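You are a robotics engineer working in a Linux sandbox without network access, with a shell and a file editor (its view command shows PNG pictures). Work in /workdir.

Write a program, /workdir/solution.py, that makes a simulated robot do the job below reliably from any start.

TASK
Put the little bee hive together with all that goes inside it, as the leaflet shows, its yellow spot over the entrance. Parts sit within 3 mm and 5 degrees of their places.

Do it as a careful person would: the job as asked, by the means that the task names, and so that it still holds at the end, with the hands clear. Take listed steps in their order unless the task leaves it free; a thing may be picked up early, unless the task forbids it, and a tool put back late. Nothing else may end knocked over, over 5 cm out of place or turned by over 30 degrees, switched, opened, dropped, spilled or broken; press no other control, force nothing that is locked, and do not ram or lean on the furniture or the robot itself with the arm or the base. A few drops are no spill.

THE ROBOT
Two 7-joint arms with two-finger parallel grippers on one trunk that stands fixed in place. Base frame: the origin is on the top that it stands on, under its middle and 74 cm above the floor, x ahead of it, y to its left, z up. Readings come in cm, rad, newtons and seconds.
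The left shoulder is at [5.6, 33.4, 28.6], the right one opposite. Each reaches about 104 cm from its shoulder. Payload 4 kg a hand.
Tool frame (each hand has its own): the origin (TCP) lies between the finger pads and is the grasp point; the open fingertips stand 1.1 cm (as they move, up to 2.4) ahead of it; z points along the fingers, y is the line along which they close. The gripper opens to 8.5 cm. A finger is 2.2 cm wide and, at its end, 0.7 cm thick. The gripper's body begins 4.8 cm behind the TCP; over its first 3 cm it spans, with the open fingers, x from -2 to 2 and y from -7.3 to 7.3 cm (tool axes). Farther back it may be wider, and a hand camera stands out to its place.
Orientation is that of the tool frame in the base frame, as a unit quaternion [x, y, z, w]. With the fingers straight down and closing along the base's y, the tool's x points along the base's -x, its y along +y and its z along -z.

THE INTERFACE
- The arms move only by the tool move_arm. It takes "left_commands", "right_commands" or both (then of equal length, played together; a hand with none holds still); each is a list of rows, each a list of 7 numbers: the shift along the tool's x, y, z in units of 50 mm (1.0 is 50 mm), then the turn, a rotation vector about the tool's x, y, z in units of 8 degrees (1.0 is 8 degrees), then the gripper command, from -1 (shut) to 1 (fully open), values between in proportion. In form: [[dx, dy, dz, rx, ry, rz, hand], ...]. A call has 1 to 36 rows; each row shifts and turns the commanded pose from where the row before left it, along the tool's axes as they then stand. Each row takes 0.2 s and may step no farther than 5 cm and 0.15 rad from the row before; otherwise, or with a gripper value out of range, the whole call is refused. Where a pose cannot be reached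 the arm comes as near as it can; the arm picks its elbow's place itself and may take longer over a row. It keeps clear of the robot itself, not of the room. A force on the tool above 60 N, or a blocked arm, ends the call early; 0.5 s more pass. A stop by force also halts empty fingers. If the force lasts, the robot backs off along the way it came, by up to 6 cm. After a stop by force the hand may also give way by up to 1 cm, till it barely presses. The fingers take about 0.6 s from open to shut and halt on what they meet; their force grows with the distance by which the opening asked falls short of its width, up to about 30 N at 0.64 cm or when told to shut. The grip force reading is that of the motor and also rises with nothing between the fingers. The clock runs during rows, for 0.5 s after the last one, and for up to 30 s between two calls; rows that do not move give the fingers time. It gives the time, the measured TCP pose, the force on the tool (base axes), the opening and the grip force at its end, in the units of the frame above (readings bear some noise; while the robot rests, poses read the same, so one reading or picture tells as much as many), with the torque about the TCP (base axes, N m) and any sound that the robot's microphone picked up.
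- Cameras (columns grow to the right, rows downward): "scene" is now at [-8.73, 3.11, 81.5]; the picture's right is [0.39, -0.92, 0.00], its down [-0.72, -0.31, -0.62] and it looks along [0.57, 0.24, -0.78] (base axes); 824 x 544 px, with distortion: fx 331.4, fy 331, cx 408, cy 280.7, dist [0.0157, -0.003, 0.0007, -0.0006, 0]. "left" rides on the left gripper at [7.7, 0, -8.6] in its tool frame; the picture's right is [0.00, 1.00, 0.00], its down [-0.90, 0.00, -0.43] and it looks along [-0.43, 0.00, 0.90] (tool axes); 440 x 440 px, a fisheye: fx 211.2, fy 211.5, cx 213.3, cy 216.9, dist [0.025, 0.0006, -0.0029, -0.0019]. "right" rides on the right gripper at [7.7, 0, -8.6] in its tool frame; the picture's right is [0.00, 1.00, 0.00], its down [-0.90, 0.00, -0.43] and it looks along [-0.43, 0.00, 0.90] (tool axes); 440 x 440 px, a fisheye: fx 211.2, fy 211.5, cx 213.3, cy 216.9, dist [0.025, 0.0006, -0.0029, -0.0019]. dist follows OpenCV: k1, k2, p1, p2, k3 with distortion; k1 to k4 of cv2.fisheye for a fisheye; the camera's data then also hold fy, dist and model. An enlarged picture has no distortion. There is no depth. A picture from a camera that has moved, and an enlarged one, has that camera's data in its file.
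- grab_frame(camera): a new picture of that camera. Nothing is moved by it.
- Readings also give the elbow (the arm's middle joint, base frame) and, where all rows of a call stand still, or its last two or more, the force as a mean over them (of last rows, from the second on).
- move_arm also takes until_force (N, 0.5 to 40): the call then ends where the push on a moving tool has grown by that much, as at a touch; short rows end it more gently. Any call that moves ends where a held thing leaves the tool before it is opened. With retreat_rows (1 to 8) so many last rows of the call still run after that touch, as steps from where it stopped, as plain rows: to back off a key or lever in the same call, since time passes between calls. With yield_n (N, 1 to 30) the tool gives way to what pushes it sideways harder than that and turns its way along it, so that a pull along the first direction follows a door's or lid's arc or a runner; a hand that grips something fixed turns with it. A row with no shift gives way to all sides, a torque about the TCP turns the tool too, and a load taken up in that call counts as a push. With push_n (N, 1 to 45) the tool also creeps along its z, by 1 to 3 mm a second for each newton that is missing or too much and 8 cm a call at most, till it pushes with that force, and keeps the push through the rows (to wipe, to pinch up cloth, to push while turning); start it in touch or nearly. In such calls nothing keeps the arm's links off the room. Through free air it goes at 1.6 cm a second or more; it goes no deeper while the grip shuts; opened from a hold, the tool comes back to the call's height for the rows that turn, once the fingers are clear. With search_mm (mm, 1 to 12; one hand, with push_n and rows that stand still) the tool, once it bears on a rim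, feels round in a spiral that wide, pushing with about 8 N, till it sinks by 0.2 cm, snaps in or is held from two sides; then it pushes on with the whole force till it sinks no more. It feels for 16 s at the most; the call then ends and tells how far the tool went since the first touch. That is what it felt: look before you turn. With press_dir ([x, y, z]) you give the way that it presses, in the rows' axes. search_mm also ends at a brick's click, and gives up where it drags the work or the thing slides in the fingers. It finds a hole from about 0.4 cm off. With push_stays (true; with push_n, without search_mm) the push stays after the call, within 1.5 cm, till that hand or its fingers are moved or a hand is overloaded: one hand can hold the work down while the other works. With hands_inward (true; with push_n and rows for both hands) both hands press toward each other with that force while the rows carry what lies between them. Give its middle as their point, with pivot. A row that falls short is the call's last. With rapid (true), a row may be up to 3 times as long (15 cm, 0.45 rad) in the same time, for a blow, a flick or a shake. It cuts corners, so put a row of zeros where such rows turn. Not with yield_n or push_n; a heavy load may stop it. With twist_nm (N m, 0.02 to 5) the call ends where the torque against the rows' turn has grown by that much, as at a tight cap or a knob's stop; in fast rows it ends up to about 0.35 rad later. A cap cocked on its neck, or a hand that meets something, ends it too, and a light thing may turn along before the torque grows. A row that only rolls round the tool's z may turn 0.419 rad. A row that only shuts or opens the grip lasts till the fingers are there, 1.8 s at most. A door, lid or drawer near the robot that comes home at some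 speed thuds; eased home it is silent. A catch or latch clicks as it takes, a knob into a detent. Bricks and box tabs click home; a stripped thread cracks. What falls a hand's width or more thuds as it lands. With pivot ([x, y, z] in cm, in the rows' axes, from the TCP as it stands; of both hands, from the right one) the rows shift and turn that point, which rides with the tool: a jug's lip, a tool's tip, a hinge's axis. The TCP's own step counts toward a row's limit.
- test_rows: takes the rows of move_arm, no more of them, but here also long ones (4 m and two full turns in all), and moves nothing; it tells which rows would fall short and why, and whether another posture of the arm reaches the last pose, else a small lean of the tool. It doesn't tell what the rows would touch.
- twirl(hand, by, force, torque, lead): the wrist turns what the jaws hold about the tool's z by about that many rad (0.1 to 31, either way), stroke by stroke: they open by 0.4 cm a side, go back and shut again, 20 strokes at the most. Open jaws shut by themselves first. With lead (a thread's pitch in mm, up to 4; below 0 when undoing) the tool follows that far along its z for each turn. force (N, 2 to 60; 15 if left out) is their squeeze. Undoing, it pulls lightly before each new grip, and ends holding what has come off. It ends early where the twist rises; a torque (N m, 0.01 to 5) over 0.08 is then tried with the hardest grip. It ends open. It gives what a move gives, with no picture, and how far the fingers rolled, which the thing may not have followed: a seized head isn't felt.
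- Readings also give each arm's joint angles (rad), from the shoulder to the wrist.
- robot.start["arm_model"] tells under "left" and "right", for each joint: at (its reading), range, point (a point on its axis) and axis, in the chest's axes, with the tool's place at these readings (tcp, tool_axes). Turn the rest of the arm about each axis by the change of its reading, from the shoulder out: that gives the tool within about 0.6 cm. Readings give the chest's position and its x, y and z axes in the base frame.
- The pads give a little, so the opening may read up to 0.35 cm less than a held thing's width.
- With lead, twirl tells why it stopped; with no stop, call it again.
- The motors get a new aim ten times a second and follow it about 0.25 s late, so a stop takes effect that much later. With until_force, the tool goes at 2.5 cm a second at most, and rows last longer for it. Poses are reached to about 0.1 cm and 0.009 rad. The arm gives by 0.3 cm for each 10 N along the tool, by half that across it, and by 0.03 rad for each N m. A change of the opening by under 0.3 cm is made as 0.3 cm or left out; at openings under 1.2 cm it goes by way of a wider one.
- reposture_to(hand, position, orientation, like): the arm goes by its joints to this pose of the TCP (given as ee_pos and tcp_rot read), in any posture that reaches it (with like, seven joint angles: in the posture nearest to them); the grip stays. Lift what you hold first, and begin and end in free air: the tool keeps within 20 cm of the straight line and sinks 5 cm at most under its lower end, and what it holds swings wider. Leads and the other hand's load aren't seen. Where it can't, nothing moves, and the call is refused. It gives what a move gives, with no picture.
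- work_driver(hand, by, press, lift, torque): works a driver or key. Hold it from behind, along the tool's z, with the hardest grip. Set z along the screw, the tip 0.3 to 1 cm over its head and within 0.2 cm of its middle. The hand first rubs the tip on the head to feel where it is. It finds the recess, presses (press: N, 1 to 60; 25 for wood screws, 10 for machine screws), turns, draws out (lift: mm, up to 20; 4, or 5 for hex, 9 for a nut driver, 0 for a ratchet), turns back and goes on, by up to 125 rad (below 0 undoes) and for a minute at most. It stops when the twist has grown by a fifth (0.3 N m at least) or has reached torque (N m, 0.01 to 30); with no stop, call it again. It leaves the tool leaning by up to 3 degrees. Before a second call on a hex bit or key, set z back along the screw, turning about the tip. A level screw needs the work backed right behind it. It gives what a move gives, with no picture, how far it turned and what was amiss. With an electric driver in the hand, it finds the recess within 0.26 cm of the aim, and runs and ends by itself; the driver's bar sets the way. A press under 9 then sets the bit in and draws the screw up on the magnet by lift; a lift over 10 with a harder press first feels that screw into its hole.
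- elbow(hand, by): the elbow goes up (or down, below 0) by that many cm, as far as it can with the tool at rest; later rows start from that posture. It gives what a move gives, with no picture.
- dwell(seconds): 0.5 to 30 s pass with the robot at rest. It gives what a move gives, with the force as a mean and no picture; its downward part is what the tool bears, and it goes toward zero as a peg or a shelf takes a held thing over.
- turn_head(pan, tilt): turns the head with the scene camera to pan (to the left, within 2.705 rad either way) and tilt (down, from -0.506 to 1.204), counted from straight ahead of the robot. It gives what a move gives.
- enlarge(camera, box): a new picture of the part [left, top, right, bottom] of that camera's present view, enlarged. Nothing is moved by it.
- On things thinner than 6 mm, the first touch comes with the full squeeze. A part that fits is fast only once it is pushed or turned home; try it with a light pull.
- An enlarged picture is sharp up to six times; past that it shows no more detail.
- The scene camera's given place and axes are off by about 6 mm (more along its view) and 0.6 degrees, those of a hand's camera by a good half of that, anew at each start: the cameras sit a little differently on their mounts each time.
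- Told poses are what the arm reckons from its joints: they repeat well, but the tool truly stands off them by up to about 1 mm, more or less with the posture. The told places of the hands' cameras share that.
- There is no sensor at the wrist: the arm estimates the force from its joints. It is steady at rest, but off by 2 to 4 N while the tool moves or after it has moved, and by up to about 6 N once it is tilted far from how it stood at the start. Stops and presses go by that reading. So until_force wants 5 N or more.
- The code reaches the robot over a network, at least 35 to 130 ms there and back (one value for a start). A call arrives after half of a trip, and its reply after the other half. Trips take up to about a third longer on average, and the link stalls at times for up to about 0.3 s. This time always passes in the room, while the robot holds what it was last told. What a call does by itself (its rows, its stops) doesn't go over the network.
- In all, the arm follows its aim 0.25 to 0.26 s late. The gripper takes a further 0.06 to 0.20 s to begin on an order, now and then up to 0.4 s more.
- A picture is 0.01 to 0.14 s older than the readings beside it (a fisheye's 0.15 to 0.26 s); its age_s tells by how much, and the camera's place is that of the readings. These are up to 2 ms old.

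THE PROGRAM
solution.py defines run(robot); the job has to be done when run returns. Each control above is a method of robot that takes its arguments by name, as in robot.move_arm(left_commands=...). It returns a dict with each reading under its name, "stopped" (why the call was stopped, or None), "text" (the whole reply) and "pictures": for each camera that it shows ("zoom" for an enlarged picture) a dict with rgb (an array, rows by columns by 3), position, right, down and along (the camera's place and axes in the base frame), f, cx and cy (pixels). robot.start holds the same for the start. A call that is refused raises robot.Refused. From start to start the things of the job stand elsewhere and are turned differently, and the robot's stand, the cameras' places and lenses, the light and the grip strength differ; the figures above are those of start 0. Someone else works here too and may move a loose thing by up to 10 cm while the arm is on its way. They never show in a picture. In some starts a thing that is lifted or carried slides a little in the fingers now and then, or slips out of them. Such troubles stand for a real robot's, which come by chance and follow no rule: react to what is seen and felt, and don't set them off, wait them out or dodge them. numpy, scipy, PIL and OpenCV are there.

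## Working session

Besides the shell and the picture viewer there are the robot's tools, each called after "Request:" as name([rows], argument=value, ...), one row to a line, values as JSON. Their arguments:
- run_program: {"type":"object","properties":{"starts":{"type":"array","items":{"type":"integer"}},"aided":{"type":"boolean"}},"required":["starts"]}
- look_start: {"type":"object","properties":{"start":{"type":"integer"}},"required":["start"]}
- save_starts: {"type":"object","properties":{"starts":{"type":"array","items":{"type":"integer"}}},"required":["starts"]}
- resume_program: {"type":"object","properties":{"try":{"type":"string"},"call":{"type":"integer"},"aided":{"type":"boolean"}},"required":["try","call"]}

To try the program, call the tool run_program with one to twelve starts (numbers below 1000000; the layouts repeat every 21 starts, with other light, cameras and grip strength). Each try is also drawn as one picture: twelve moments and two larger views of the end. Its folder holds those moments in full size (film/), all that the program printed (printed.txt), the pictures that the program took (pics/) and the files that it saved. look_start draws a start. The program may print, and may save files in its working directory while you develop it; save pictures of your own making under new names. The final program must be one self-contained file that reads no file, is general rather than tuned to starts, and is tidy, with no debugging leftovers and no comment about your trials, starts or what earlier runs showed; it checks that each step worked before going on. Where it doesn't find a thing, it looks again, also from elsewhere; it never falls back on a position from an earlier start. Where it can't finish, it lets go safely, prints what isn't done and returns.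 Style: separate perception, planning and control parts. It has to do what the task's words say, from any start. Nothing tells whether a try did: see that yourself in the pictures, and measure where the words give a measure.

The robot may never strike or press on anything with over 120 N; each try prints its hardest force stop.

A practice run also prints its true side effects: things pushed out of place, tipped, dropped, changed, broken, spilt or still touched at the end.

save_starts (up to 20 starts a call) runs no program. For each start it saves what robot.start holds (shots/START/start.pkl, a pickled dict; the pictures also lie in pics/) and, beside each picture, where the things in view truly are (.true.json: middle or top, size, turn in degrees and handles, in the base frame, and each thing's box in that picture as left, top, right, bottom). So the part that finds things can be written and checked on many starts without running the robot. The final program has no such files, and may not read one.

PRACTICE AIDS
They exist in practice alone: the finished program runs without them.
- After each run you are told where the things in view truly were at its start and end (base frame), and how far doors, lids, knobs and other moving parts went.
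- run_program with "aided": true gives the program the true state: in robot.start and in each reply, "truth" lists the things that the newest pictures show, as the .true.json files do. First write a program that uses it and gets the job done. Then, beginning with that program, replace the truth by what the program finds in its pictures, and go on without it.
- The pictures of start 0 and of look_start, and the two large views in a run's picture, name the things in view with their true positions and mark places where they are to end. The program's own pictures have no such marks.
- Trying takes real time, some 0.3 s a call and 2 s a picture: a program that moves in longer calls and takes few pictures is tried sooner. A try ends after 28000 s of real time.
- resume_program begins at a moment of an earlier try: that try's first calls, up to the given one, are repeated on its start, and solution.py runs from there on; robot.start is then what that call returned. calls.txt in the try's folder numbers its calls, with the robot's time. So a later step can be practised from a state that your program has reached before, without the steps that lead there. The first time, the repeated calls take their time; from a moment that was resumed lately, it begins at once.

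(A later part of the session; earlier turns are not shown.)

View /tmp/m.png

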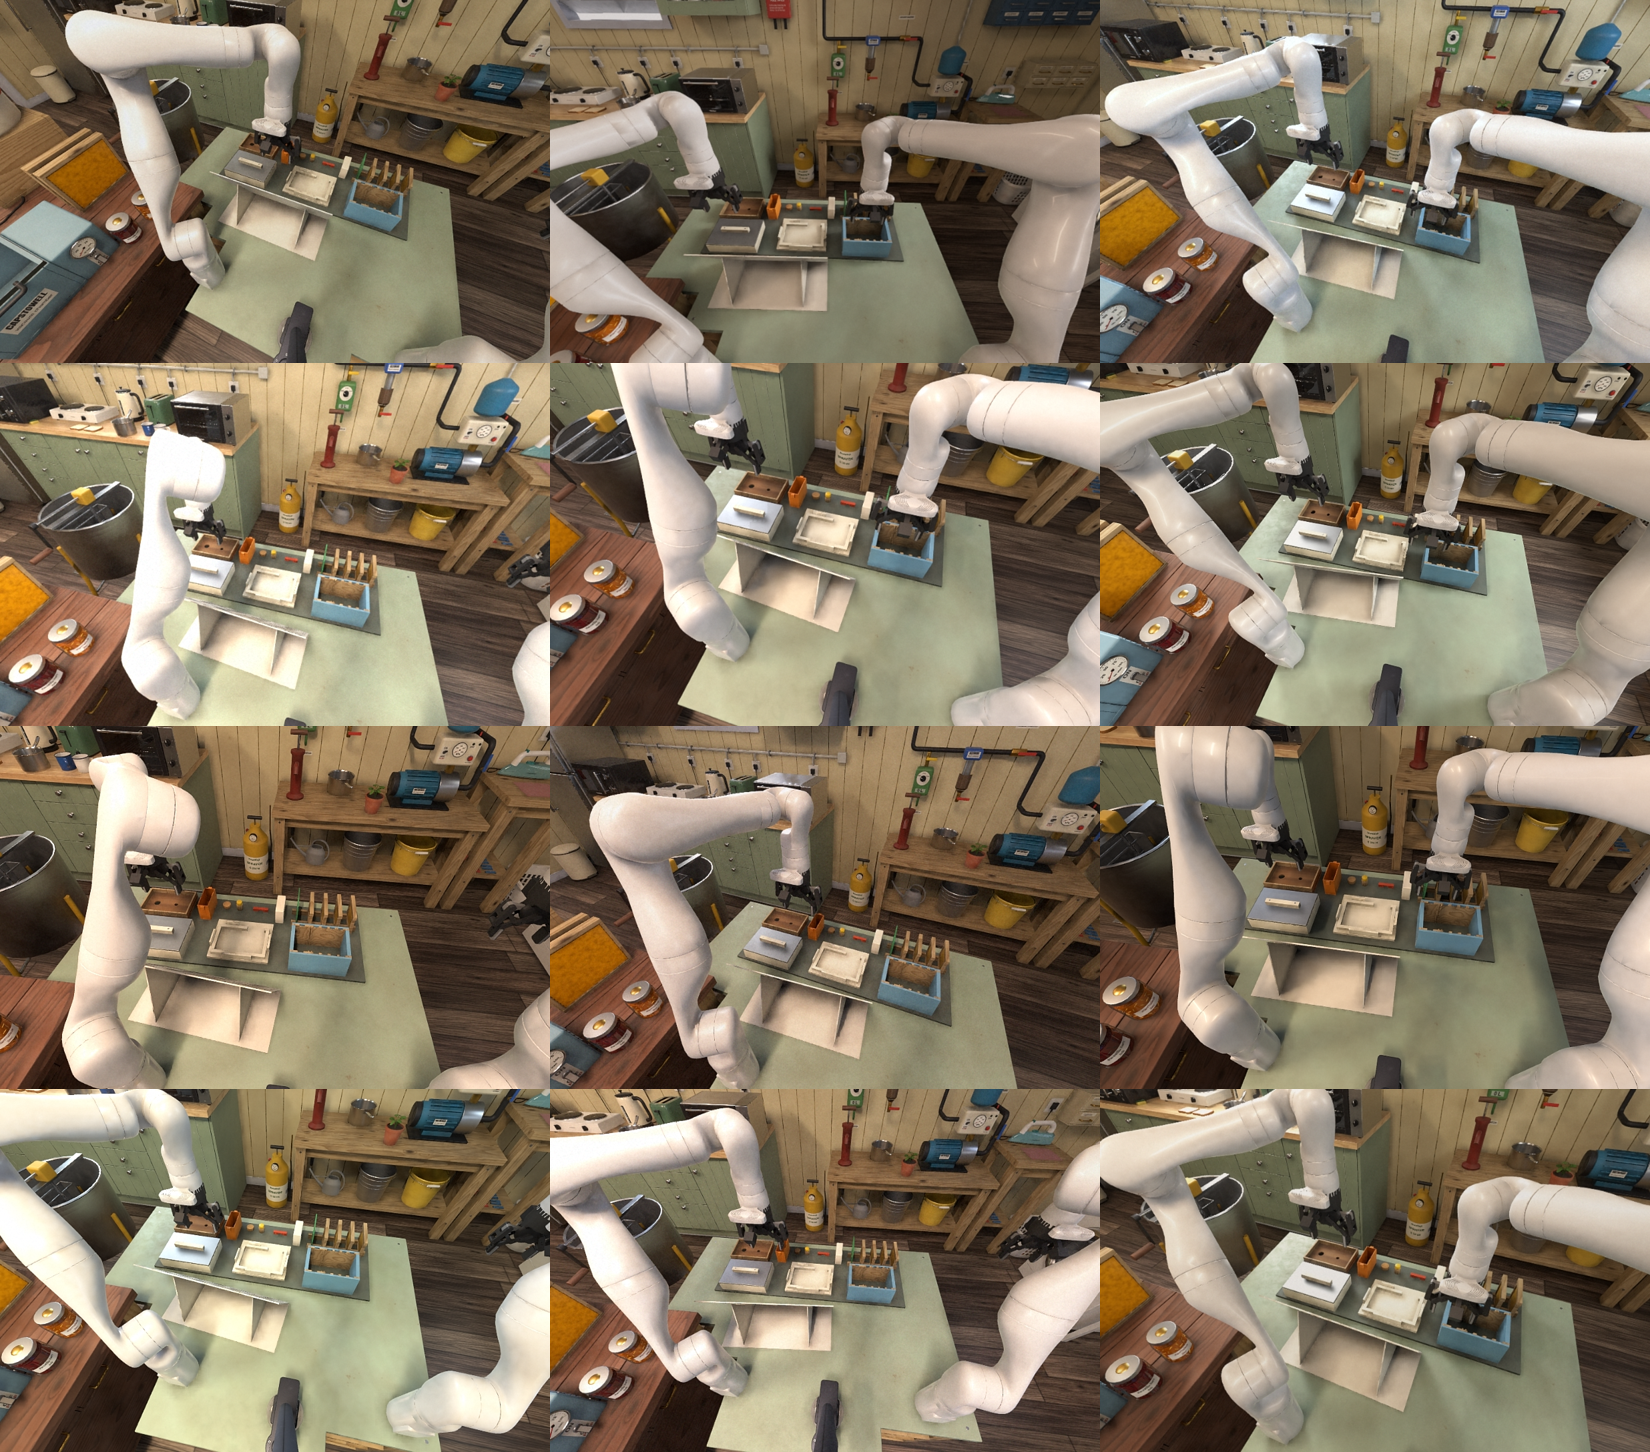

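```bash
mkdir -p /workdir/dev; cd /workdir/dev; cat > lib0.py <<'EOF'
import numpy as np, cv2, json, pickle
from scipy.spatial.transform import Rotation as Rot, Slerp
DOWN = Rot.from_quat([0,1,0,0])
def ori(yaw=0,pitch=0,roll=0):
    # pitch>0: fingers point away from the robot
    return Rot.from_euler('z',yaw,degrees=True)*Rot.from_euler('y',-pitch,degrees=True)*Rot.from_euler('x',roll,degrees=True)*DOWN
class Bot:
    def __init__(s,robot):
        s.r=robot; s.last=robot.start
        s.grip={h:(1.0 if s.last[h+'_grip_width']>8.3 else s.last[h+'_grip_width']/8.5*2-1) for h in('left','right')}
        s.n=0
    def pose(s,h):
        return np.array(s.last[h+'_ee_pos'],float),Rot.from_quat(s.last[h+'_tcp_rot'])
    def rows(s,h,p,R,step=4.5,astep=0.14,g=None,frm=None):
        p0,R0=frm or s.pose(h)
        p=np.array(p,float)
        rv=(R0.inv()*R).as_rotvec()
        n=int(max(1,np.ceil(np.linalg.norm(p-p0)/step),np.ceil(np.linalg.norm(rv)/astep)))
        out=[]
        for i in range(n):
            Ri=R0*Rot.from_rotvec(rv*i/n)
            d=Ri.inv().apply((p-p0)/n)/5
            out.append([*map(float,d),*map(float,np.degrees(rv/n)/8),float(s.grip[h] if g is None else g)])
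        return out
    def go(s,h,p,R,step=4.5,g=None,**kw):
        if g is not None: s.grip[h]=g
        rows=s.rows(h,p,R,step)
        for i in range(0,len(rows),36):
            s.last=s.r.move_arm(**{h+'_commands':rows[i:i+36]},**kw)
            if s.last['stopped']: break
        q,Q=s.pose(h)
        print('go',h,np.round(p,2),'->',q,'aerr %.3f'%(Q.inv()*R).magnitude(),'F',s.last[h+'_ft_force'],'w',s.last[h+'_grip_width'],s.last['stopped'],np.round(s.last[h+'_joint angles'],2))
        return s.last
    def save(s,name,pic):
        cv2.imwrite(name+'.png',pic['rgb'][:,:,::-1])
        pickle.dump(dict(pic,reading={k:v for k,v in s.last.items() if k not in('pictures','arm_model')}),open(name+'.pkl','wb'))
    def grab(s,cam,name):
        r=s.r.grab_frame(camera=cam); s.save(name,r['pictures'][cam]); return r
    def zoom(s,cam,box,name):
        r=s.r.enlarge(camera=cam,box=[int(b) for b in box]); s.save(name,r['pictures']['zoom']); return r
EOF
cat > e1.py <<'EOF'
def run(robot):
    b=Bot(robot)
    r=b.go('left',[55,22,38],ori(0,0))
    print(r['text']); print(r.keys(), r['pictures'].keys())
    r=b.go('left',[58,22,30],ori(0,-35))
    b.grab('left','leaf0')
    r=b.zoom('left',[20,0,420,300],'leaf1')
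    print(r['text'], {k:v for k,v in r['pictures']['zoom'].items() if k!='rgb'})
    b.zoom('left',[80,40,230,220],'leaf2')
    b.zoom('left',[200,40,350,220],'leaf3')
    b.go('left',[55,22,38],ori(0,0))
    b.go('left',[45,70,38],ori(0,0))
    r=robot.turn_head(pan=0.17,tilt=0.85)
    print(r['text'],r['pictures'].keys())
    b.grab('scene','sc0')
    b.zoom('scene',[260,200,560,360],'sc1')
    b.zoom('scene',[270,210,400,330],'sc2')
    b.zoom('scene',[350,210,480,330],'sc3')
    b.zoom('scene',[440,210,570,330],'sc4')
EOF
cat lib0.py e1.py > ../solution.py
```

```text
(no output)
```

Request:
run_program(starts=[0], aided=true)

```text
start 0: the program ran to its end; ended at 10 s after 14 calls; force stops 0; side effects: none; picture: runs/003_start0/film.png
truly, at the start (base frame, cm): entrance block middle [74.5, 8.5, 1.6], turned 90.0 degrees; hive body middle [54.5, -14.0, 5.9], turned 90.0 degrees; wax frame middle [71.5, -26.0, 6.0], turned 90.0 degrees; wax frame middle [71.5, -21.0, 6.0], turned 90.0 degrees; wax frame middle [71.5, -16.0, 6.0], turned 90.0 degrees; wax frame middle [71.5, -11.0, 6.0], turned 90.0 degrees; queen excluder middle [71.5, -6.0, 7.0], turned 90.0 degrees; frame feeder middle [72.0, 29.0, 4.7], turned 90.0 degrees; fondant block middle [73.0, 0.5, 4.3], turned 90.0 degrees; crown board middle [72.0, 45.0, 2.8], turned 90.0 degrees; queen cell plug middle [74.5, 17.0, 3.0], turned 90.0 degrees; feed hole cork middle [74.5, 22.2, 2.0], turned 90.0 degrees; hive roof middle [55.0, 42.0, 4.5], turned 90.0 degrees; hive leaflet middle [34.7, 21.7, 13.3], turned 90.0 degrees; hive floor middle [58.2, 13.0, 2.7], turned 90.0 degrees; hive board middle [63.0, 13.0, 1.8], turned 90.0 degrees
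truly, at the end (base frame, cm): entrance block middle [74.5, 8.5, 1.6], turned 90.0 degrees; hive body middle [54.5, -14.0, 5.9], turned 90.0 degrees; wax frame middle [71.5, -26.0, 6.0], turned 90.0 degrees; wax frame middle [71.5, -21.0, 6.0], turned 90.0 degrees; wax frame middle [71.5, -16.0, 6.0], turned 90.0 degrees; wax frame middle [71.5, -11.0, 6.0], turned 90.0 degrees; queen excluder middle [71.5, -6.0, 7.0], turned 90.0 degrees; frame feeder middle [72.0, 29.0, 4.7], turned 90.0 degrees; fondant block middle [73.0, 0.5, 4.3], turned 90.0 degrees; crown board middle [72.0, 45.0, 2.8], turned 90.0 degrees; queen cell plug middle [74.5, 17.0, 3.0], turned 90.0 degrees; feed hole cork middle [74.5, 22.2, 2.0], turned 90.0 degrees; hive roof middle [55.0, 42.0, 4.5], turned 90.0 degrees; jar of marmalade middle [14.0, 60.0, 17.0], turned -10.0 degrees; uncapped honey frame middle [15.0, 84.5, 22.0], turned -180.0 degrees
grasp_force: 0.1
left_joint angles: [-0.281, 0.714, -1.26, 0.99, 0.698, 1.822, 2.459]
left_elbow: [31.79, 41.5, 60.79]
right_ee_pos: [46.29, -58.1, 26.06]
right_tcp_rot: [0.0, 1.0, 0.0, 0.0]
right_ft_force: [0.7, -0.3, 0.3]
right_ft_torque: [0.04, 0.09, -0.02]
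right_grip_width: 8.51
right_grasp_force: 0.0
right_joint angles: [-0.255, 0.449, 0.468, 1.471, -0.206, 1.271, -2.398]
right_elbow: [23.7, -38.19, 66.39]
left joints allow a turn about the tool's z of: [0.698, -6.109]
chest position: [-0.0, -0.0, 28.58]
chest axes: [[1.0, -0.0001, 0.0], [0.0001, 1.0, 0.0], [0.0, 0.0, 1.0]]
head pan, tilt: [0.405, 0.902]
dict_keys(['stopped', 'text', 'time_s', 'left_ee_pos', 'left_tcp_rot', 'left_ft_force', 'left_ft_torque', 'left_grip_width', 'left_grasp_force', 'left_joint angles', 'left_elbow', 'right_ee_pos', 'right_tcp_rot', 'right_ft_force', 'right_ft_torque', 'right_grip_width', 'right_grasp_force', 'right_joint angles', 'right_elbow', "left joints allow a turn about the tool's z of", 'chest position', 'chest axes', 'head pan, tilt', 'truth', 'pictures']) dict_keys([])
go left [58 22 30] -> [56.6  22.   33.97] aerr 0.304 F [-1.4, -0.5, -1.2] w 8.51 None [ 0.09  0.81 -0.3   0.6   0.13  2.05  2.85]
0.49 times; it has an f, cx and cy of its own {'position': array([51.9 , 22.  , 44.45]), 'right': array([-1.0e-04,  1.0e+00,  2.4e-03]), 'down': array([ 9.906e-01, -2.000e-04,  1.367e-01]), 'along': array([ 0.1367,  0.0023, -0.9906]), 'f': 102.6, 'cx': 219.8, 'cy': 219.8, 'age_s': 0.203}
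go left [55 22 38] -> [55.03 22.04 37.93] aerr 0.002 F [0.3, 0.1, -1.4] w 8.51 None [ 0.04  0.49 -0.33  1.01  0.15  1.66  2.82]
go left [45 70 38] -> [46.72 61.52 37.98] aerr 0.005 F [-0.7, -0.8, -1.2] w 8.51 None [-1.13  0.94 -1.79  1.01  1.09  2.05  3.06]
time_s: 9.2
left_ee_pos: [46.73, 61.47, 37.99]
left_tcp_rot: [-0.002, 1.0, 0.0, 0.0]
left_ft_force: [-0.8, -0.9, -1.1]
left_ft_torque: [0.27, -0.24, 0.01]
left_grip_width: 8.51
left_grasp_force: 0.1
left_joint angles: [-1.127, 0.939, -1.789, 1.014, 1.091, 2.049, 3.063]
left_elbow: [19.21, 63.9, 54.0]
right_ee_pos: [46.28, -58.1, 26.05]
right_tcp_rot: [0.0, 1.0, 0.0, 0.0]
right_ft_force: [1.0, -0.5, 0.7]
right_ft_torque: [0.09, 0.15, 0.01]
right_grip_width: 8.51
right_grasp_force: 0.1
right_joint angles: [-0.255, 0.449, 0.468, 1.471, -0.206, 1.272, -2.398]
right_elbow: [23.69, -38.19, 66.41]
chest position: [-0.0, -0.0, 28.58]
chest axes: [[1.0, 0.0, 0.0], [0.0, 1.0, 0.0], [0.0, 0.0, 1.0]]
head pan, tilt: [0.168, 0.85] dict_keys([])
```

```bash
cd /workdir; ls -R runs/003_start0 | head -80; cat runs/003_start0/calls.txt | cut -c1-250; head -20 runs/003_start0/printed.txt; grep -n "times" runs/003_start0/printed.txt
```

```text
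runs/003_start0:
calls.txt
film
film.png
leaf0.pkl
leaf0.png
leaf1.pkl
leaf1.png
leaf2.pkl
leaf2.png
leaf3.pkl
leaf3.png
pics
printed.txt
sc0.pkl
sc0.png
sc1.pkl
sc1.png
sc2.pkl
sc2.png
sc3.pkl
sc3.png
sc4.pkl
sc4.png
solution.py

runs/003_start0/film:
00_0s.png
01_0s.png
02_5s.png
03_5s.png
04_5s.png
05_5s.png
06_9s.png
07_9s.png
08_9s.png
09_9s.png
10_10s.png
11_10s.png

runs/003_start0/pics:
000_left.json
000_left.png
000_right.json
000_right.png
000_scene.json
000_scene.png
003_left.json
003_left.png
004_zoom.json
004_zoom.png
005_zoom.json
005_zoom.png
006_zoom.json
006_zoom.png
011_scene.json
011_scene.png
012_zoom.json
012_zoom.png
013_zoom.json
013_zoom.png
014_zoom.json
014_zoom.png
015_zoom.json
015_zoom.png
1 1.5 s move_arm
2 3.6 s move_arm
3 3.6 s grab_frame
4 3.7 s enlarge
5 3.8 s enlarge
6 3.9 s enlarge
7 5.0 s move_arm
8 8.0 s move_arm
9 9.2 s turn_head
10 9.3 s grab_frame
11 9.4 s enlarge
12 9.5 s enlarge
13 9.6 s enlarge
14 9.7 s enlarge
go left [55 22 38] -> [54.97 21.92 38.01] aerr 0.003 F [-0.5, -0.8, -1.2] w 8.51 None [-0.28  0.71 -1.26  0.99  0.7   1.82  2.46]
time_s: 1.5
left_ee_pos: [54.97, 21.92, 38.01]
left_tcp_rot: [0.0, 1.0, -0.001, -0.001]
left_ft_force: [-0.5, -0.8, -1.2]
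left_ft_torque: [0.19, -0.22, -0.08]
left_grip_width: 8.51
left_grasp_force: 0.1
left_joint angles: [-0.281, 0.714, -1.26, 0.99, 0.698, 1.822, 2.459]
left_elbow: [31.79, 41.5, 60.79]
right_ee_pos: [46.29, -58.1, 26.06]
right_tcp_rot: [0.0, 1.0, 0.0, 0.0]
right_ft_force: [0.7, -0.3, 0.3]
right_ft_torque: [0.04, 0.09, -0.02]
right_grip_width: 8.51
right_grasp_force: 0.0
right_joint angles: [-0.255, 0.449, 0.468, 1.471, -0.206, 1.271, -2.398]
right_elbow: [23.7, -38.19, 66.39]
left joints allow a turn about the tool's z of: [0.698, -6.109]
chest position: [-0.0, -0.0, 28.58]
25:0.49 times; it has an f, cx and cy of its own {'position': array([51.9 , 22.  , 44.45]), 'right': array([-1.0e-04,  1.0e+00,  2.4e-03]), 'down': array([ 9.906e-01, -2.000e-04,  1.367e-01]), 'along': array([ 0.1367,  0.0023, -0.9906]), 'f': 102.6, 'cx': 219.8, 'cy': 219.8, 'age_s': 0.203}
```

View /workdir/runs/003_start0/film.png

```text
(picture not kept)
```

```bash
cd /workdir; cat > dev/mont.py <<'EOF'
import sys,cv2,numpy as np
def mont(files,out='/tmp/m.png',cols=3,H=None):
    ims=[cv2.imread(f) if isinstance(f,str) else f for f in files]
    if H: ims=[cv2.resize(i,(int(i.shape[1]*H/i.shape[0]),H),interpolation=cv2.INTER_CUBIC if H>i.shape[0] else cv2.INTER_AREA) for i in ims]
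    h=max(i.shape[0] for i in ims);w=max(i.shape[1] for i in ims)
    rows=(len(ims)+cols-1)//cols
    o=np.zeros((rows*h,cols*w,3),np.uint8)
    for k,i in enumerate(ims):
        o[k//cols*h:k//cols*h+i.shape[0],k%cols*w:k%cols*w+i.shape[1]]=i
    cv2.imwrite(out,o)
if __name__=='__main__':
    mont(sys.argv[4:],sys.argv[1],int(sys.argv[2]),int(sys.argv[3]))
EOF
cd runs/003_start0; python3 ../../dev/mont.py /tmp/m.png 2 660 leaf?.png; python3 ../../dev/mont.py /tmp/m2.png 2 0 sc[1-4].png; file *.png; cat pics/004_zoom.json pics/005_zoom.json pics/013_zoom.json pics/011_scene.json pics/003_left.json
```

```text
{"position": [51.9, 22.0, 44.45], "right": [-0.0001, 1.0, 0.0024], "down": [0.9906, -0.0002, 0.1367], "along": [0.1367, 0.0023, -0.9906], "f": 102.6, "cx": 219.8, "cy": 219.8, "age_s": 0.203}{"position": [51.9, 22.0, 44.44], "right": [-0.0002, 1.0, 0.0024], "down": [0.9906, -0.0001, 0.1367], "along": [0.1367, 0.0024, -0.9906], "f": 329.8, "cx": 366.8, "cy": 434.2, "age_s": 0.207}{"position": [-7.9, 1.37, 81.93], "right": [0.1672, -0.9859, 0.0], "down": [-0.7404, -0.1256, -0.6603], "along": [0.651, 0.1104, -0.751], "f": 1497.7, "cx": 740.7, "cy": 319.8, "age_s": 0.102}{"position": [-7.9, 1.37, 81.93], "right": [0.1673, -0.9859, 0.0], "down": [-0.7404, -0.1256, -0.6603], "along": [0.651, 0.1104, -0.751], "f": 331.4, "cx": 408.0, "cy": 280.7, "fy": 331.0, "dist": [0.0157, -0.003, 0.0007, -0.0006, 0], "model": "radial", "age_s": 0.078}{"position": [51.9, 21.99, 44.45], "right": [-0.0001, 1.0, 0.0023], "down": [0.9906, -0.0002, 0.1367], "along": [0.1367, 0.0022, -0.9906], "f": 211.2, "cx": 213.3, "cy": 216.9, "fy": 211.5, "dist": [0.025, 0.0006, -0.0029, -0.0019], "model": "fisheye", "age_s": 0.2}bash: file: command not found
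```

View /tmp/m.png

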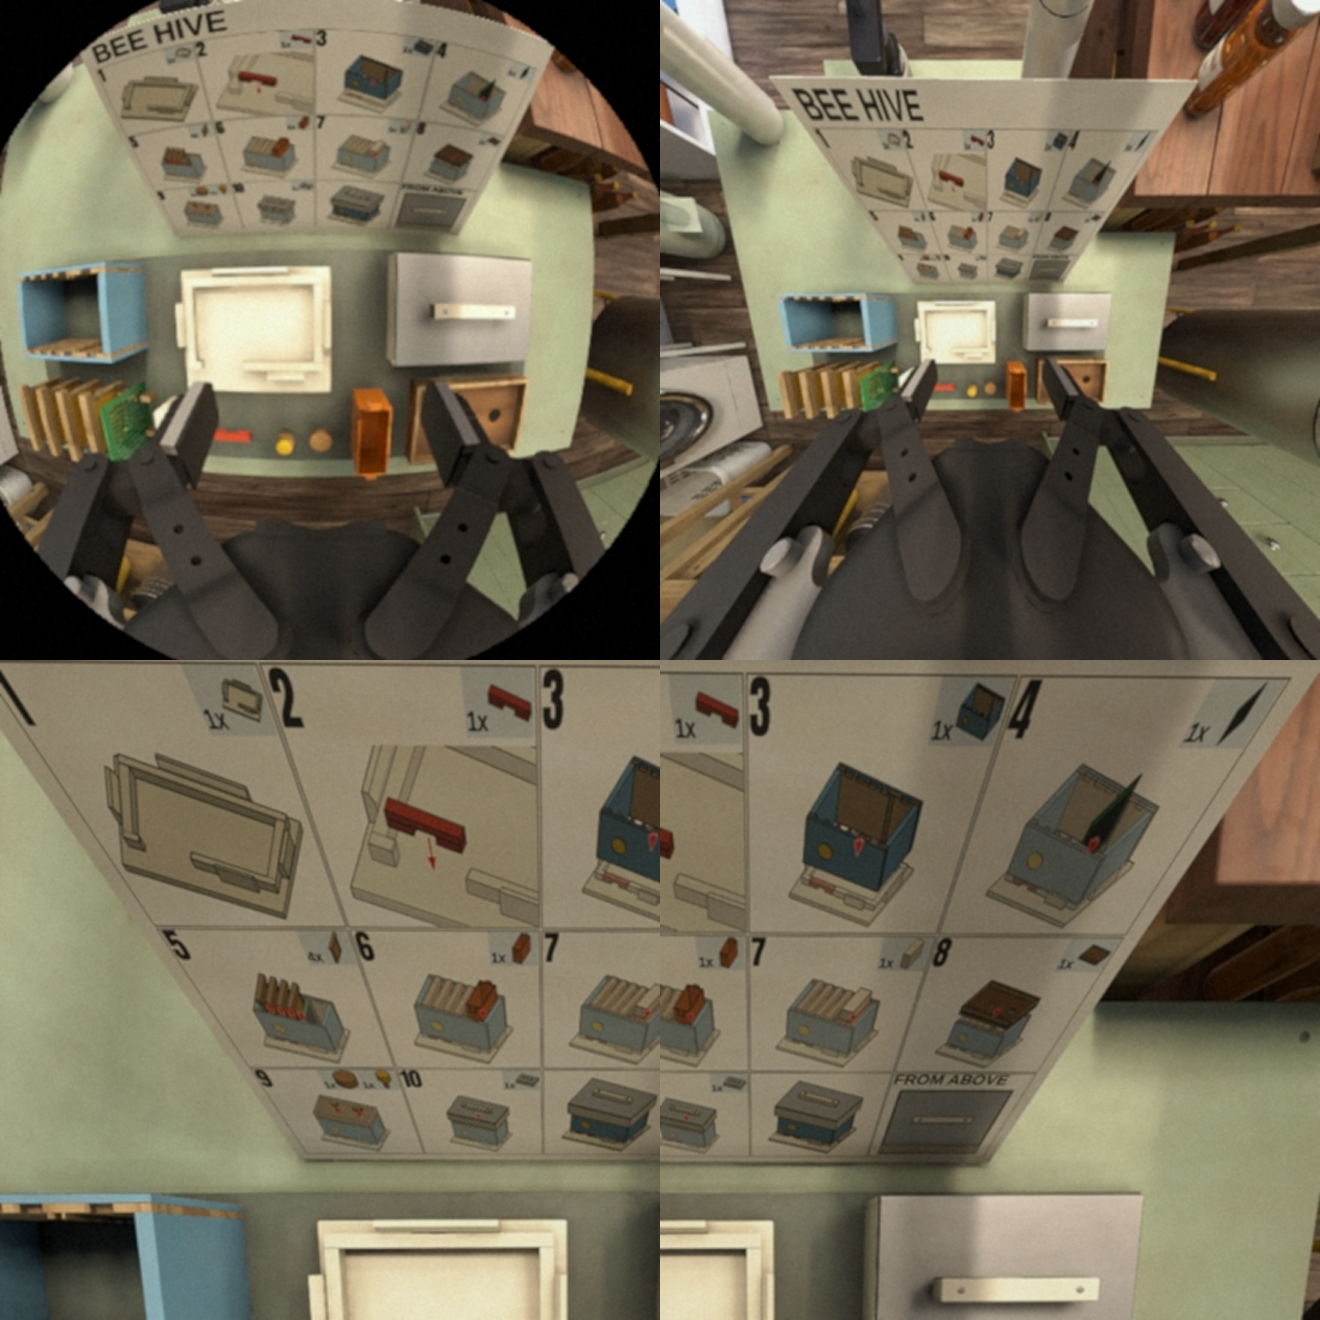

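View /tmp/m2.png

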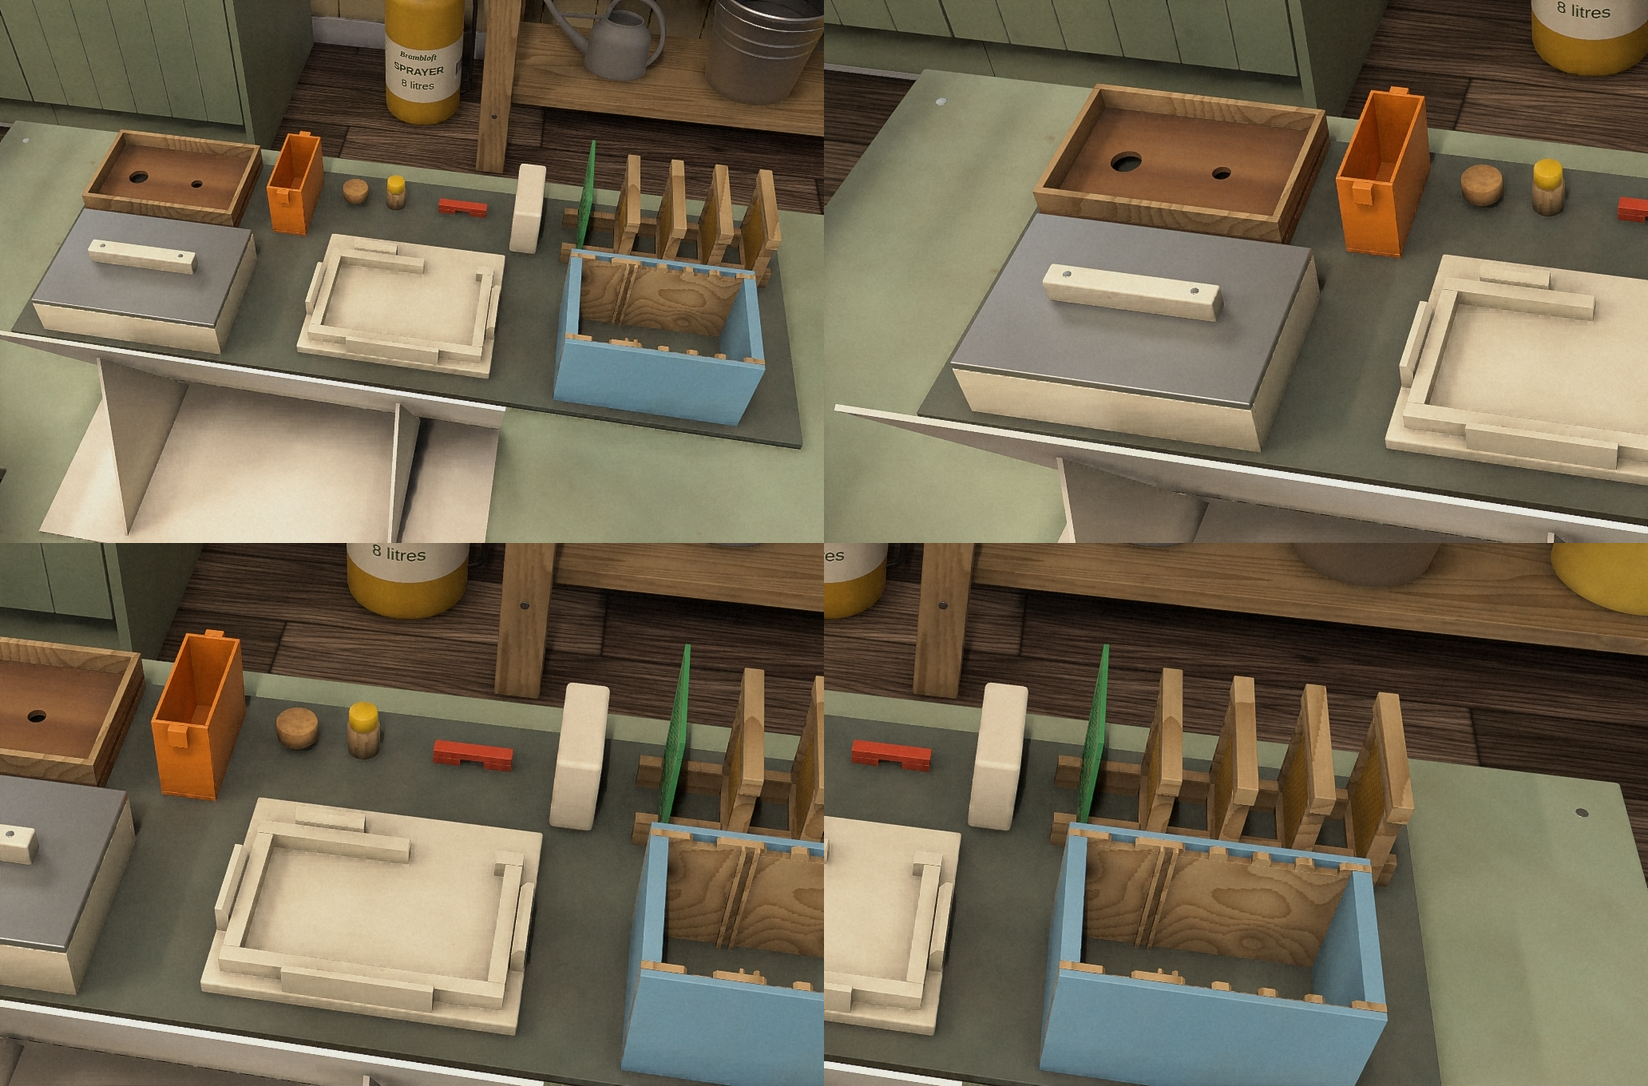

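```bash
cd /workdir/dev; cat > kin0.py <<'EOF'
class Kin:
    def __init__(s,model,chest):
        s.q0=np.array(model['at']); s.lim=np.array(model['range'])
        s.pt=np.array(model['point'])+chest; s.ax=np.array(model['axis']); s.ax/=np.linalg.norm(s.ax,axis=1)[:,None]
        s.tcp=np.array(model['tcp'])+chest; s.R0=Rot.from_matrix(np.array(model['tool_axes']).T).as_matrix()
    def fk(s,q):
        R=np.eye(3);t=np.zeros(3);P=[];A=[]
        for i in range(7):
            P.append(R@s.pt[i]+t);A.append(R@s.ax[i])
            Ri=cv2.Rodrigues(s.ax[i]*(q[i]-s.q0[i]))[0]
            t=t+R@(s.pt[i]-Ri@s.pt[i]);R=R@Ri
        return R@s.tcp+t,R@s.R0,np.array(P),np.array(A)
    def ik(s,p,R,q,it=150,pref=None):
        q=np.array(q,float);R=R.as_matrix() if isinstance(R,Rot) else R
        for k in range(it):
            x,X,P,A=s.fk(q)
            e=np.r_[(p-x)/30,cv2.Rodrigues(R@X.T)[0].ravel()]
            J=np.r_[np.cross(A,x-P).T/30,A.T]
            Ji=J.T@np.linalg.inv(J@J.T+1e-3*np.eye(6))
            d=Ji@e
            if pref is not None and k<it*0.6: d+=(np.eye(7)-Ji@J)@(pref-q)*0.2
            elif np.abs(e).max()<1e-4: break
            q=np.clip(q+d*min(1,0.3/(np.abs(d).max()+1e-9)),s.lim[:,0]+0.02,s.lim[:,1]-0.02)
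        return q,np.linalg.norm(e[:3])*30,np.linalg.norm(e[3:])
EOF
cat lib0.py kin0.py > /tmp/k.py; cat >> /tmp/k.py <<'EOF'
np.set_printoptions(precision=2,suppress=True,linewidth=150)
d=pickle.load(open('../shots/0/start.pkl','rb'))
K={h:Kin(d['arm_model'][h],np.array(d['chest position'])) for h in('left','right')}
for s in range(20):
    e=pickle.load(open(f'../shots/{s}/start.pkl','rb'))
    print(s,np.array(e['left_joint angles']),np.array(e['right_joint angles']),K['left'].fk(e['left_joint angles'])[0]-e['left_ee_pos'],K['right'].fk(e['right_joint angles'])[0]-e['right_ee_pos'])
for h in K:
    print(K[h].fk(np.zeros(7)))
EOF
python3 /tmp/k.py
```

```text
0 [-0.72  0.5  -1.53  1.66  0.5   1.47  2.28] [-0.26  0.45  0.47  1.47 -0.21  1.27 -2.4 ] [ 0.03 -0.02  0.01] [-0.01  0.   -0.02]
1 [ 2.04 -0.7   1.3   1.66  0.68  1.67  2.4 ] [ 0.11  0.41 -0.59  1.52  0.23  1.28  2.42] [-0.04  0.08  0.02] [-0.02 -0.04 -0.05]
2 [ 2.05 -0.72  1.23  1.61  0.69  1.76  2.38] [ 0.73  0.37 -0.07  1.55  0.02  1.22  2.34] [-0.04  0.03 -0.03] [-0.02  0.05 -0.01]
3 [ 0.5   0.48  1.04  1.62 -0.42  1.29 -2.53] [ 0.02  0.47  0.79  1.35 -0.33  1.45 -2.39] [-0.03  0.02 -0.02] [-0.07 -0.02  0.04]
4 [ 0.55  0.34  1.05  1.6  -0.3   1.38 -2.61] [ 0.64  0.3  -0.13  1.58  0.04  1.26  2.37] [ 0.03  0.03 -0.  ] [-0.04 -0.03 -0.03]
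5 [ 2.07 -0.75  1.25  1.66  0.72  1.72  2.34] [ 0.67  0.32 -0.12  1.54  0.04  1.28  2.35] [0.   0.01 0.04] [0.02 0.01 0.03]
6 [ 0.73  0.53  1.34  1.61 -0.52  1.42 -2.48] [ 0.28  0.11  0.85  1.67 -0.08  1.4  -2.56] [-0.06  0.01 -0.04] [-0.01  0.04 -0.04]
7 [-0.56  0.29 -0.83  1.51  0.21  1.44  2.86] [ 0.18  0.09  0.72  1.63 -0.06  1.45 -2.59] [-0.02  0.03  0.03] [ 0.    0.01 -0.01]
8 [ 0.5   0.46  0.88  1.6  -0.37  1.25 -2.7 ] [ 0.31  0.46 -0.41  1.46  0.19  1.25  2.4 ] [0.04 0.01 0.01] [-0.03 -0.01  0.01]
9 [-0.98  0.62 -1.53  1.76  0.63  1.4   2.48] [-0.03  0.47  0.69  1.46 -0.3   1.32 -2.4 ] [-0.04 -0.05  0.01] [-0.04  0.01 -0.01]
10 [-0.75  0.6  -1.72  1.62  0.59  1.62  2.17] [-0.15  0.44  0.63  1.38 -0.26  1.41 -2.37] [-0.03 -0.02 -0.02] [0.09 0.02 0.04]
11 [ 2.13 -0.78  1.21  1.61  0.74  1.79  2.3 ] [ 0.75  0.39 -0.06  1.55  0.02  1.2   2.33] [-0.01  0.02  0.04] [-0.02 -0.05 -0.05]
12 [ 0.99  0.43  1.42  1.83 -0.45  1.27 -2.59] [ 0.76  0.38 -0.04  1.53  0.02  1.22  2.33] [0.   0.01 0.01] [0.02 0.03 0.03]
13 [ 0.46  0.31  1.03  1.54 -0.27  1.44 -2.56] [-0.05  0.46  0.65  1.44 -0.28  1.33 -2.42] [-0.07  0.04  0.02] [0.05 0.07 0.04]
14 [ 0.58  0.4   1.17  1.48 -0.37  1.5  -2.56] [ 0.73  0.35 -0.06  1.52  0.02  1.28  2.35] [-0.04  0.02 -0.  ] [-0.04  0.06  0.03]
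15 [ 0.44  0.55  0.98  1.42 -0.46  1.41 -2.6 ] [ 0.73  0.34 -0.06  1.5   0.02  1.31  2.35] [-0.1   0.12 -0.04] [0.01 0.03 0.04]
16 [ 2.14 -0.83  1.42  1.74  0.82  1.56  2.35] [-0.12  0.09  0.49  1.63 -0.04  1.44 -2.52] [-0.01 -0.04  0.  ] [ 0.    0.02 -0.  ]
17 [-0.78  0.51 -1.55  1.74  0.52  1.41  2.29] [-0.01  0.09  0.6   1.67 -0.05  1.39 -2.52] [ 0.03  0.04 -0.03] [ 0.    0.04 -0.03]
18 [-0.96  0.58 -1.58  1.59  0.58  1.56  2.51] [ 0.02  0.09  0.55  1.61 -0.04  1.46 -2.61] [-0.03  0.07  0.04] [ 0.02  0.05 -0.01]
19 [-0.81  0.61 -1.77  1.64  0.59  1.63  2.18] [-0.18  0.09  0.43  1.61 -0.04  1.45 -2.53] [-0.02 -0.   -0.01] [ 0.03  0.04 -0.06]
(array([  5.99,  32.86, 133.05]), array([[-1., -0., -0.],
       [ 0., -1., -0.],
       [-0., -0.,  1.]]), array([[  6.  ,  33.  ,  15.75],
       [  5.99,  33.54,  28.58],
       [  6.  ,  34.17,  49.63],
       [  5.99,  33.53,  70.66],
       [  5.99,  32.89,  91.51],
       [  5.99,  32.88, 102.1 ],
       [  5.99,  32.86, 118.84]]), array([[ 0.,  0., -1.],
       [ 0.,  1.,  0.],
       [-0.,  0.,  1.],
       [ 0.,  1.,  0.],
       [-0., -0.,  1.],
       [ 0.,  1.,  0.],
       [-0., -0.,  1.]]))
(array([  5.98, -32.87, 133.04]), array([[-1.,  0.,  0.],
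       [-0., -1., -0.],
       [ 0., -0.,  1.]]), array([[  6.  , -33.  ,  15.75],
       [  6.  , -33.54,  28.58],
       [  5.99, -34.18,  49.63],
       [  5.99, -33.54,  70.66],
       [  5.99, -32.9 ,  91.5 ],
       [  5.98, -32.88, 102.09],
       [  5.98, -32.86, 118.84]]), array([[ 0.,  0.,  1.],
       [-0.,  1.,  0.],
       [ 0., -0., -1.],
       [ 0.,  1., -0.],
       [ 0.,  0., -1.],
       [-0.,  1.,  0.],
       [-0.,  0., -1.]]))
```

```bash
cd /workdir/dev; cat > lib1.py <<'EOF'
def proj(pic,P):
    P=np.atleast_2d(np.array(P,float))-pic['position']
    x,y,z=P@pic['right'],P@pic['down'],P@pic['along']
    fy=pic.get('fy',pic['f'])
    if pic.get('model')=='fisheye':
        r=np.hypot(x,y)+1e-9;t=np.arctan2(r,z);k=pic['dist']
        s=t*(1+k[0]*t**2+k[1]*t**4+k[2]*t**6+k[3]*t**8)/r
        return np.c_[pic['f']*x*s+pic['cx'],fy*y*s+pic['cy']]
    x=x/z;y=y/z
    if pic.get('model')=='radial':
        k=pic['dist'];r2=x*x+y*y;s=1+k[0]*r2+k[1]*r2**2+k[4]*r2**3
        x,y=x*s+2*k[2]*x*y+k[3]*(r2+2*x*x),y*s+k[2]*(r2+2*y*y)+2*k[3]*x*y
    return np.c_[pic['f']*x+pic['cx'],fy*y+pic['cy']]
class Bot2(Bot):
    def __init__(s,robot):
        super().__init__(robot)
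        s.K={h:Kin(robot.start['arm_model'][h],np.array(robot.start['chest position'])) for h in('left','right')} if 'arm_model' in robot.start else None
    def post(s,h,p,R):
        p=np.array(p,float)
        sg=-1 if h=='left' else 1
        az=np.arctan2(p[1]-(33 if h=='left' else -33),p[0]-6)
        best=None
        for q7 in(-2,0,2):
            q0=np.array([sg*az,0.6,0,1.3,0,1.3,q7])
            q,e,a=s.K[h].ik(p,R,q0,pref=q0)
            c=e+a*30+abs(q[6])*0.01
            if best is None or c<best[0]: best=(c,q,e,a)
        print('post',h,p,np.round(best[1],2),'%.2f %.3f'%best[2:])
        try:
            s.last=s.r.reposture_to(hand=h,position=[float(v) for v in p],orientation=[float(v) for v in R.as_quat()],like=[float(v) for v in best[1]])
            print('  ->',s.last[h+'_ee_pos'],s.last[h+'_joint angles'],s.last['stopped'])
        except s.r.Refused as e:
            print('  refused',e)
    def look(s,cam,name,targets):
        r=s.grab(cam,name); pic=r['pictures'][cam]
        for k,(c,sz) in targets.items():
            pts=np.array(c)+np.array([[a,b,d] for a in(-.5,.5) for b in(-.5,.5) for d in(-.5,.5)])*sz
            uv=proj(pic,pts);H,W=pic['rgb'].shape[:2]
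            box=np.r_[np.maximum(uv.min(0),0),np.minimum(uv.max(0),[W,H])]
            if box[2]-box[0]<8 or box[3]-box[1]<8: continue
            try: s.zoom(cam,box,name+'_'+k)
            except s.r.Refused as e: print('zoom refused',e)
EOF
cat > e2.py <<'EOF'
def run(robot):
    b=Bot2(robot)
    b.go('left',[52,22,38],ori(0,0))
    b.post('left',[55,22,34],ori(0,0))
    b.go('left',[60,22,17],ori(0,-15))
    b.look('left','lf',{f'{i}{j}':([42.5-3*j,21.7+(i-1.5)*10,4.5+7.5*j],[2,10,7]) for i in range(4) for j in range(2)})
    b.go('left',[56,22,28],ori(0,-15))
    b.look('left','lg',{f'{i}{j}':([42.5-3*j,21.7+(i-1.5)*10,4.5+7.5*j],[2,10,7]) for i in range(4) for j in range(1,3)})
    b.go('left',[56,22,36],ori(0,0))
    b.post('left',[58,22,36],ori(180,15))
    # far side camera views
    b.go('left',[58,13,18],ori(180,15))
    b.look('left','fl',{'a':([58.25,13,3],[19,23,3]),'b':([64,8,3],[8,10,3]),'c':([64,19,3],[8,10,3]),'d':([53,8,3],[8,10,3]),'e':([53,19,3],[8,10,3])})
    b.go('left',[70,18,10],ori(180,25))
    b.look('left','sm',{'blk':([74.5,8.5,1.6],[3,7,2]),'plug':([74.5,17,3],[3,3,4]),'cork':([74.5,22.2,2],[4,4,3]),'feed':([72,29,4.7],[12,5,8])})
    b.go('left',[70,29,18],ori(180,25))
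    b.look('left','fe',{'feed':([72,29,4.7],[12,5,8]),'crown':([72,45,3],[14,20,4])})
    b.go('left',[68,45,16],ori(180,25))
    b.look('left','cr',{'feed':([72,29,4.7],[12,5,8]),'crown':([72,45,3],[14,20,4]),'roof':([55,42,4.5],[15,21,8])})
    b.go('left',[55,42,24],ori(180,10))
    b.look('left','ro',{'roof':([55,42,4.5],[15,21,8])})
    b.go('left',[50,55,32],ori(180,10))
    b.go('right',[46,-40,32],ori(0,0))
    b.post('right',[50,-30,32],ori(180,10))
    b.go('right',[50,-14,21],ori(180,20))
    T={'a':([54.5,-14,6],[13,19,10]),'b':([60,-9,10],[4,8,3]),'c':([60,-18,10],[4,10,3]),'d':([49,-9,10],[4,8,3]),'e':([49,-18,10],[4,10,3])}
    b.look('right','bo',T)
    b.go('right',[64,-14,22],ori(180,25))
    b.look('right','bp',dict(T,fr=([71.5,-16,6],[12,24,12])))
    b.go('right',[78,-14,20],ori(180,45))
    b.look('right','bq',dict(a=T['a'],fr=([71.5,-16,6],[12,24,12]),ex=([71.5,-6,7],[11,3,12])))
    b.go('right',[60,-20,25],ori(180,20))
    b.go('right',[66,-36,20],ori(270,0))
    b.look('right','sd',dict(a=T['a'],fr=([71.5,-26,6],[13,3,11])))
    b.go('right',[66,-36,10],ori(270,0,0))
    b.look('right','se',dict(a=T['a'],fr=([71.5,-26,6],[13,3,11])))
    b.go('right',[55,-45,30],ori(180,10))
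    robot.turn_head(pan=0.17,tilt=0.85)
    b.look('scene','sc',{'body':([54.5,-14,6],[13,19,10]),'floor':([58.25,13,3],[18,22,3]),'blk':([74.5,8.5,1.6],[3,7,2]),'plug':([74.5,19,3],[3,9,4]),'feed':([72,29,4.7],[12,5,8]),'crown':([72,45,3],[14,20,4]),'roof':([55,42,4.5],[15,21,8]),'fr':([71.5,-16,6],[12,24,12])})
EOF
cat lib0.py kin0.py lib1.py e2.py > ../solution.py
```

```text
(no output)
```

Request:
run_program(starts=[0])

```text
start 0: the program ran to its end; ended at 58 s after 92 calls; force stops 0; side effects: none; picture: runs/004_start0/film.png
truly, at the start (base frame, cm): entrance block middle [74.5, 8.5, 1.6], turned 90.0 degrees; hive body middle [54.5, -14.0, 5.9], turned 90.0 degrees; wax frame middle [71.5, -26.0, 6.0], turned 90.0 degrees; wax frame middle [71.5, -21.0, 6.0], turned 90.0 degrees; wax frame middle [71.5, -16.0, 6.0], turned 90.0 degrees; wax frame middle [71.5, -11.0, 6.0], turned 90.0 degrees; queen excluder middle [71.5, -6.0, 7.0], turned 90.0 degrees; frame feeder middle [72.0, 29.0, 4.7], turned 90.0 degrees; fondant block middle [73.0, 0.5, 4.3], turned 90.0 degrees; crown board middle [72.0, 45.0, 2.8], turned 90.0 degrees; queen cell plug middle [74.5, 17.0, 3.0], turned 90.0 degrees; feed hole cork middle [74.5, 22.2, 2.0], turned 90.0 degrees; hive roof middle [55.0, 42.0, 4.5], turned 90.0 degrees; hive leaflet middle [34.7, 21.7, 13.3], turned 90.0 degrees; hive floor middle [58.2, 13.0, 2.7], turned 90.0 degrees; hive board middle [63.0, 13.0, 1.8], turned 90.0 degrees
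truly, at the end (base frame, cm): entrance block middle [74.5, 8.5, 1.6], turned 90.0 degrees; hive body middle [54.5, -14.0, 5.9], turned 90.0 degrees; wax frame middle [71.5, -26.0, 6.0], turned 90.0 degrees; wax frame middle [71.5, -21.0, 6.0], turned 90.0 degrees; wax frame middle [71.5, -16.0, 6.0], turned 90.0 degrees; wax frame middle [71.5, -11.0, 6.0], turned 90.0 degrees; queen excluder middle [71.5, -6.0, 7.0], turned 90.0 degrees; frame feeder middle [72.0, 29.0, 4.7], turned 90.0 degrees; fondant block middle [73.0, 0.5, 4.3], turned 90.0 degrees; crown board middle [72.0, 45.0, 2.8], turned 90.0 degrees; queen cell plug middle [74.5, 17.0, 3.0], turned 90.0 degrees; feed hole cork middle [74.5, 22.2, 2.0], turned 90.0 degrees; hive roof middle [55.0, 42.0, 4.5], turned 90.0 degrees; jar of marmalade middle [14.0, 60.0, 17.0], turned -10.0 degrees; hive leaflet middle [34.7, 21.7, 13.3], turned 90.0 degrees
8.51 None [-0.05  0.96 -0.61  0.93  0.39  1.61  2.72]
go left [56 22 28] -> [55.96 22.01 28.  ] aerr 0.007 F [-0.9, 0.6, -1.9] w 8.51 None [-0.07  0.79 -0.65  0.92  0.33  1.78  2.7 ]
go left [56 22 36] -> [56.12 22.04 35.99] aerr 0.007 F [0.9, 0.8, -2.2] w 8.51 None [-0.12  0.58 -0.68  1.01  0.35  1.66  2.7 ]
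post left [58. 22. 36.] [ 0.17  0.82 -0.02  0.46 -0.04  2.02 -0.21] 2.78 0.090
  -> [57.9, 22.06, 35.99] [0.108, 0.794, -0.272, 0.539, 0.131, 2.047, -0.271] None
go left [58 13 18] -> [58.02 12.97 18.08] aerr 0.002 F [-0.3, 0.8, -0.4] w 8.51 None [ 0.22  0.91 -0.26  0.9   0.1   1.6  -0.42]
go left [70 18 10] -> [65.09 15.91 13.26] aerr 0.072 F [-0.1, -0.4, -0.3] w 8.51 None [ 0.23  1.35 -0.22  0.08  0.11  2.06 -0.28]
go left [70 29 18] -> [65.21 16.19 13.33] aerr 0.075 F [-0.7, -1.2, -0.6] w 8.51 None [ 0.23  1.36 -0.21  0.06  0.11  2.07 -0.27]
go left [68 45 16] -> [65.98 26.52 14.2 ] aerr 0.054 F [0.7, 0.4, 0.3] w 8.51 None [ 0.08  1.3  -0.07  0.17  0.03  2.05 -0.11]
go left [55 42 24] -> [55.04 42.14 23.97] aerr 0.011 F [-0.1, 0.1, -0.9] w 8.51 None [-0.22  0.63 -0.09  1.2   0.07  1.48  0.14]
go left [50 55 32] -> [50.07 54.94 32.08] aerr 0.004 F [-0.5, -0.2, -0.1] w 8.51 None [-0.44  0.57 -0.05  1.04  0.1   1.68  0.41]
go right [ 46 -40  32] -> [ 46.03 -40.08  32.01] aerr 0.000 F [0.7, -1.0, 0.8] w 8.51 None [ 0.14  0.24  0.42  1.55 -0.1   1.37 -2.86]
post right [ 50. -30.  32.] [ 0.34  0.47  0.47  1.26 -0.19  1.63  0.11] 0.00 0.000
  -> [49.99, -30.02, 31.95] [0.304, 0.463, 0.408, 1.258, -0.162, 1.634, 0.087] None
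go right [ 50 -14  21] -> [ 50.06 -13.93  21.06] aerr 0.008 F [-0.3, -1.9, 0.0] w 8.51 None [ 0.51  0.73  0.35  1.18 -0.3   1.61 -0.16]
go right [ 64 -14  22] -> [ 60.01 -14.07  21.83] aerr 0.026 F [-0.3, -1.2, 0.7] w 8.51 None [ 0.29  1.11  0.09  0.38 -0.2   2.06 -0.29]
go right [ 78 -14  20] -> [ 60.   -14.05  21.68] aerr 0.375 F [-0.2, -1.7, 0.5] w 8.51 None [ 0.25  1.12 -0.16  0.37  0.    2.05 -0.35]
go right [ 60 -20  25] -> [ 59.98 -20.02  24.96] aerr 0.006 F [0.6, -1.5, -0.2] w 8.51 None [ 0.16  0.96 -0.14  0.57  0.03  1.95 -0.26]
go right [ 66 -36  20] -> [ 66.07 -35.92  20.  ] aerr 0.006 F [0.6, -0.9, 1.2] w 8.51 None [-0.24  0.83 -0.45  1.02  0.34  1.36  1.43]
go right [ 66 -36  10] -> [ 66.02 -36.03  10.09] aerr 0.009 F [-0.7, -1.2, 1.0] w 8.51 None [-0.26  0.93 -0.45  1.16  0.38  1.14  1.38]
go right [ 55 -45  30] -> [ 54.96 -44.97  29.98] aerr 0.004 F [1.1, -1.7, 0.2] w 8.51 None [-0.26  0.62 -0.08  1.03  0.08  1.66  0.19]
```

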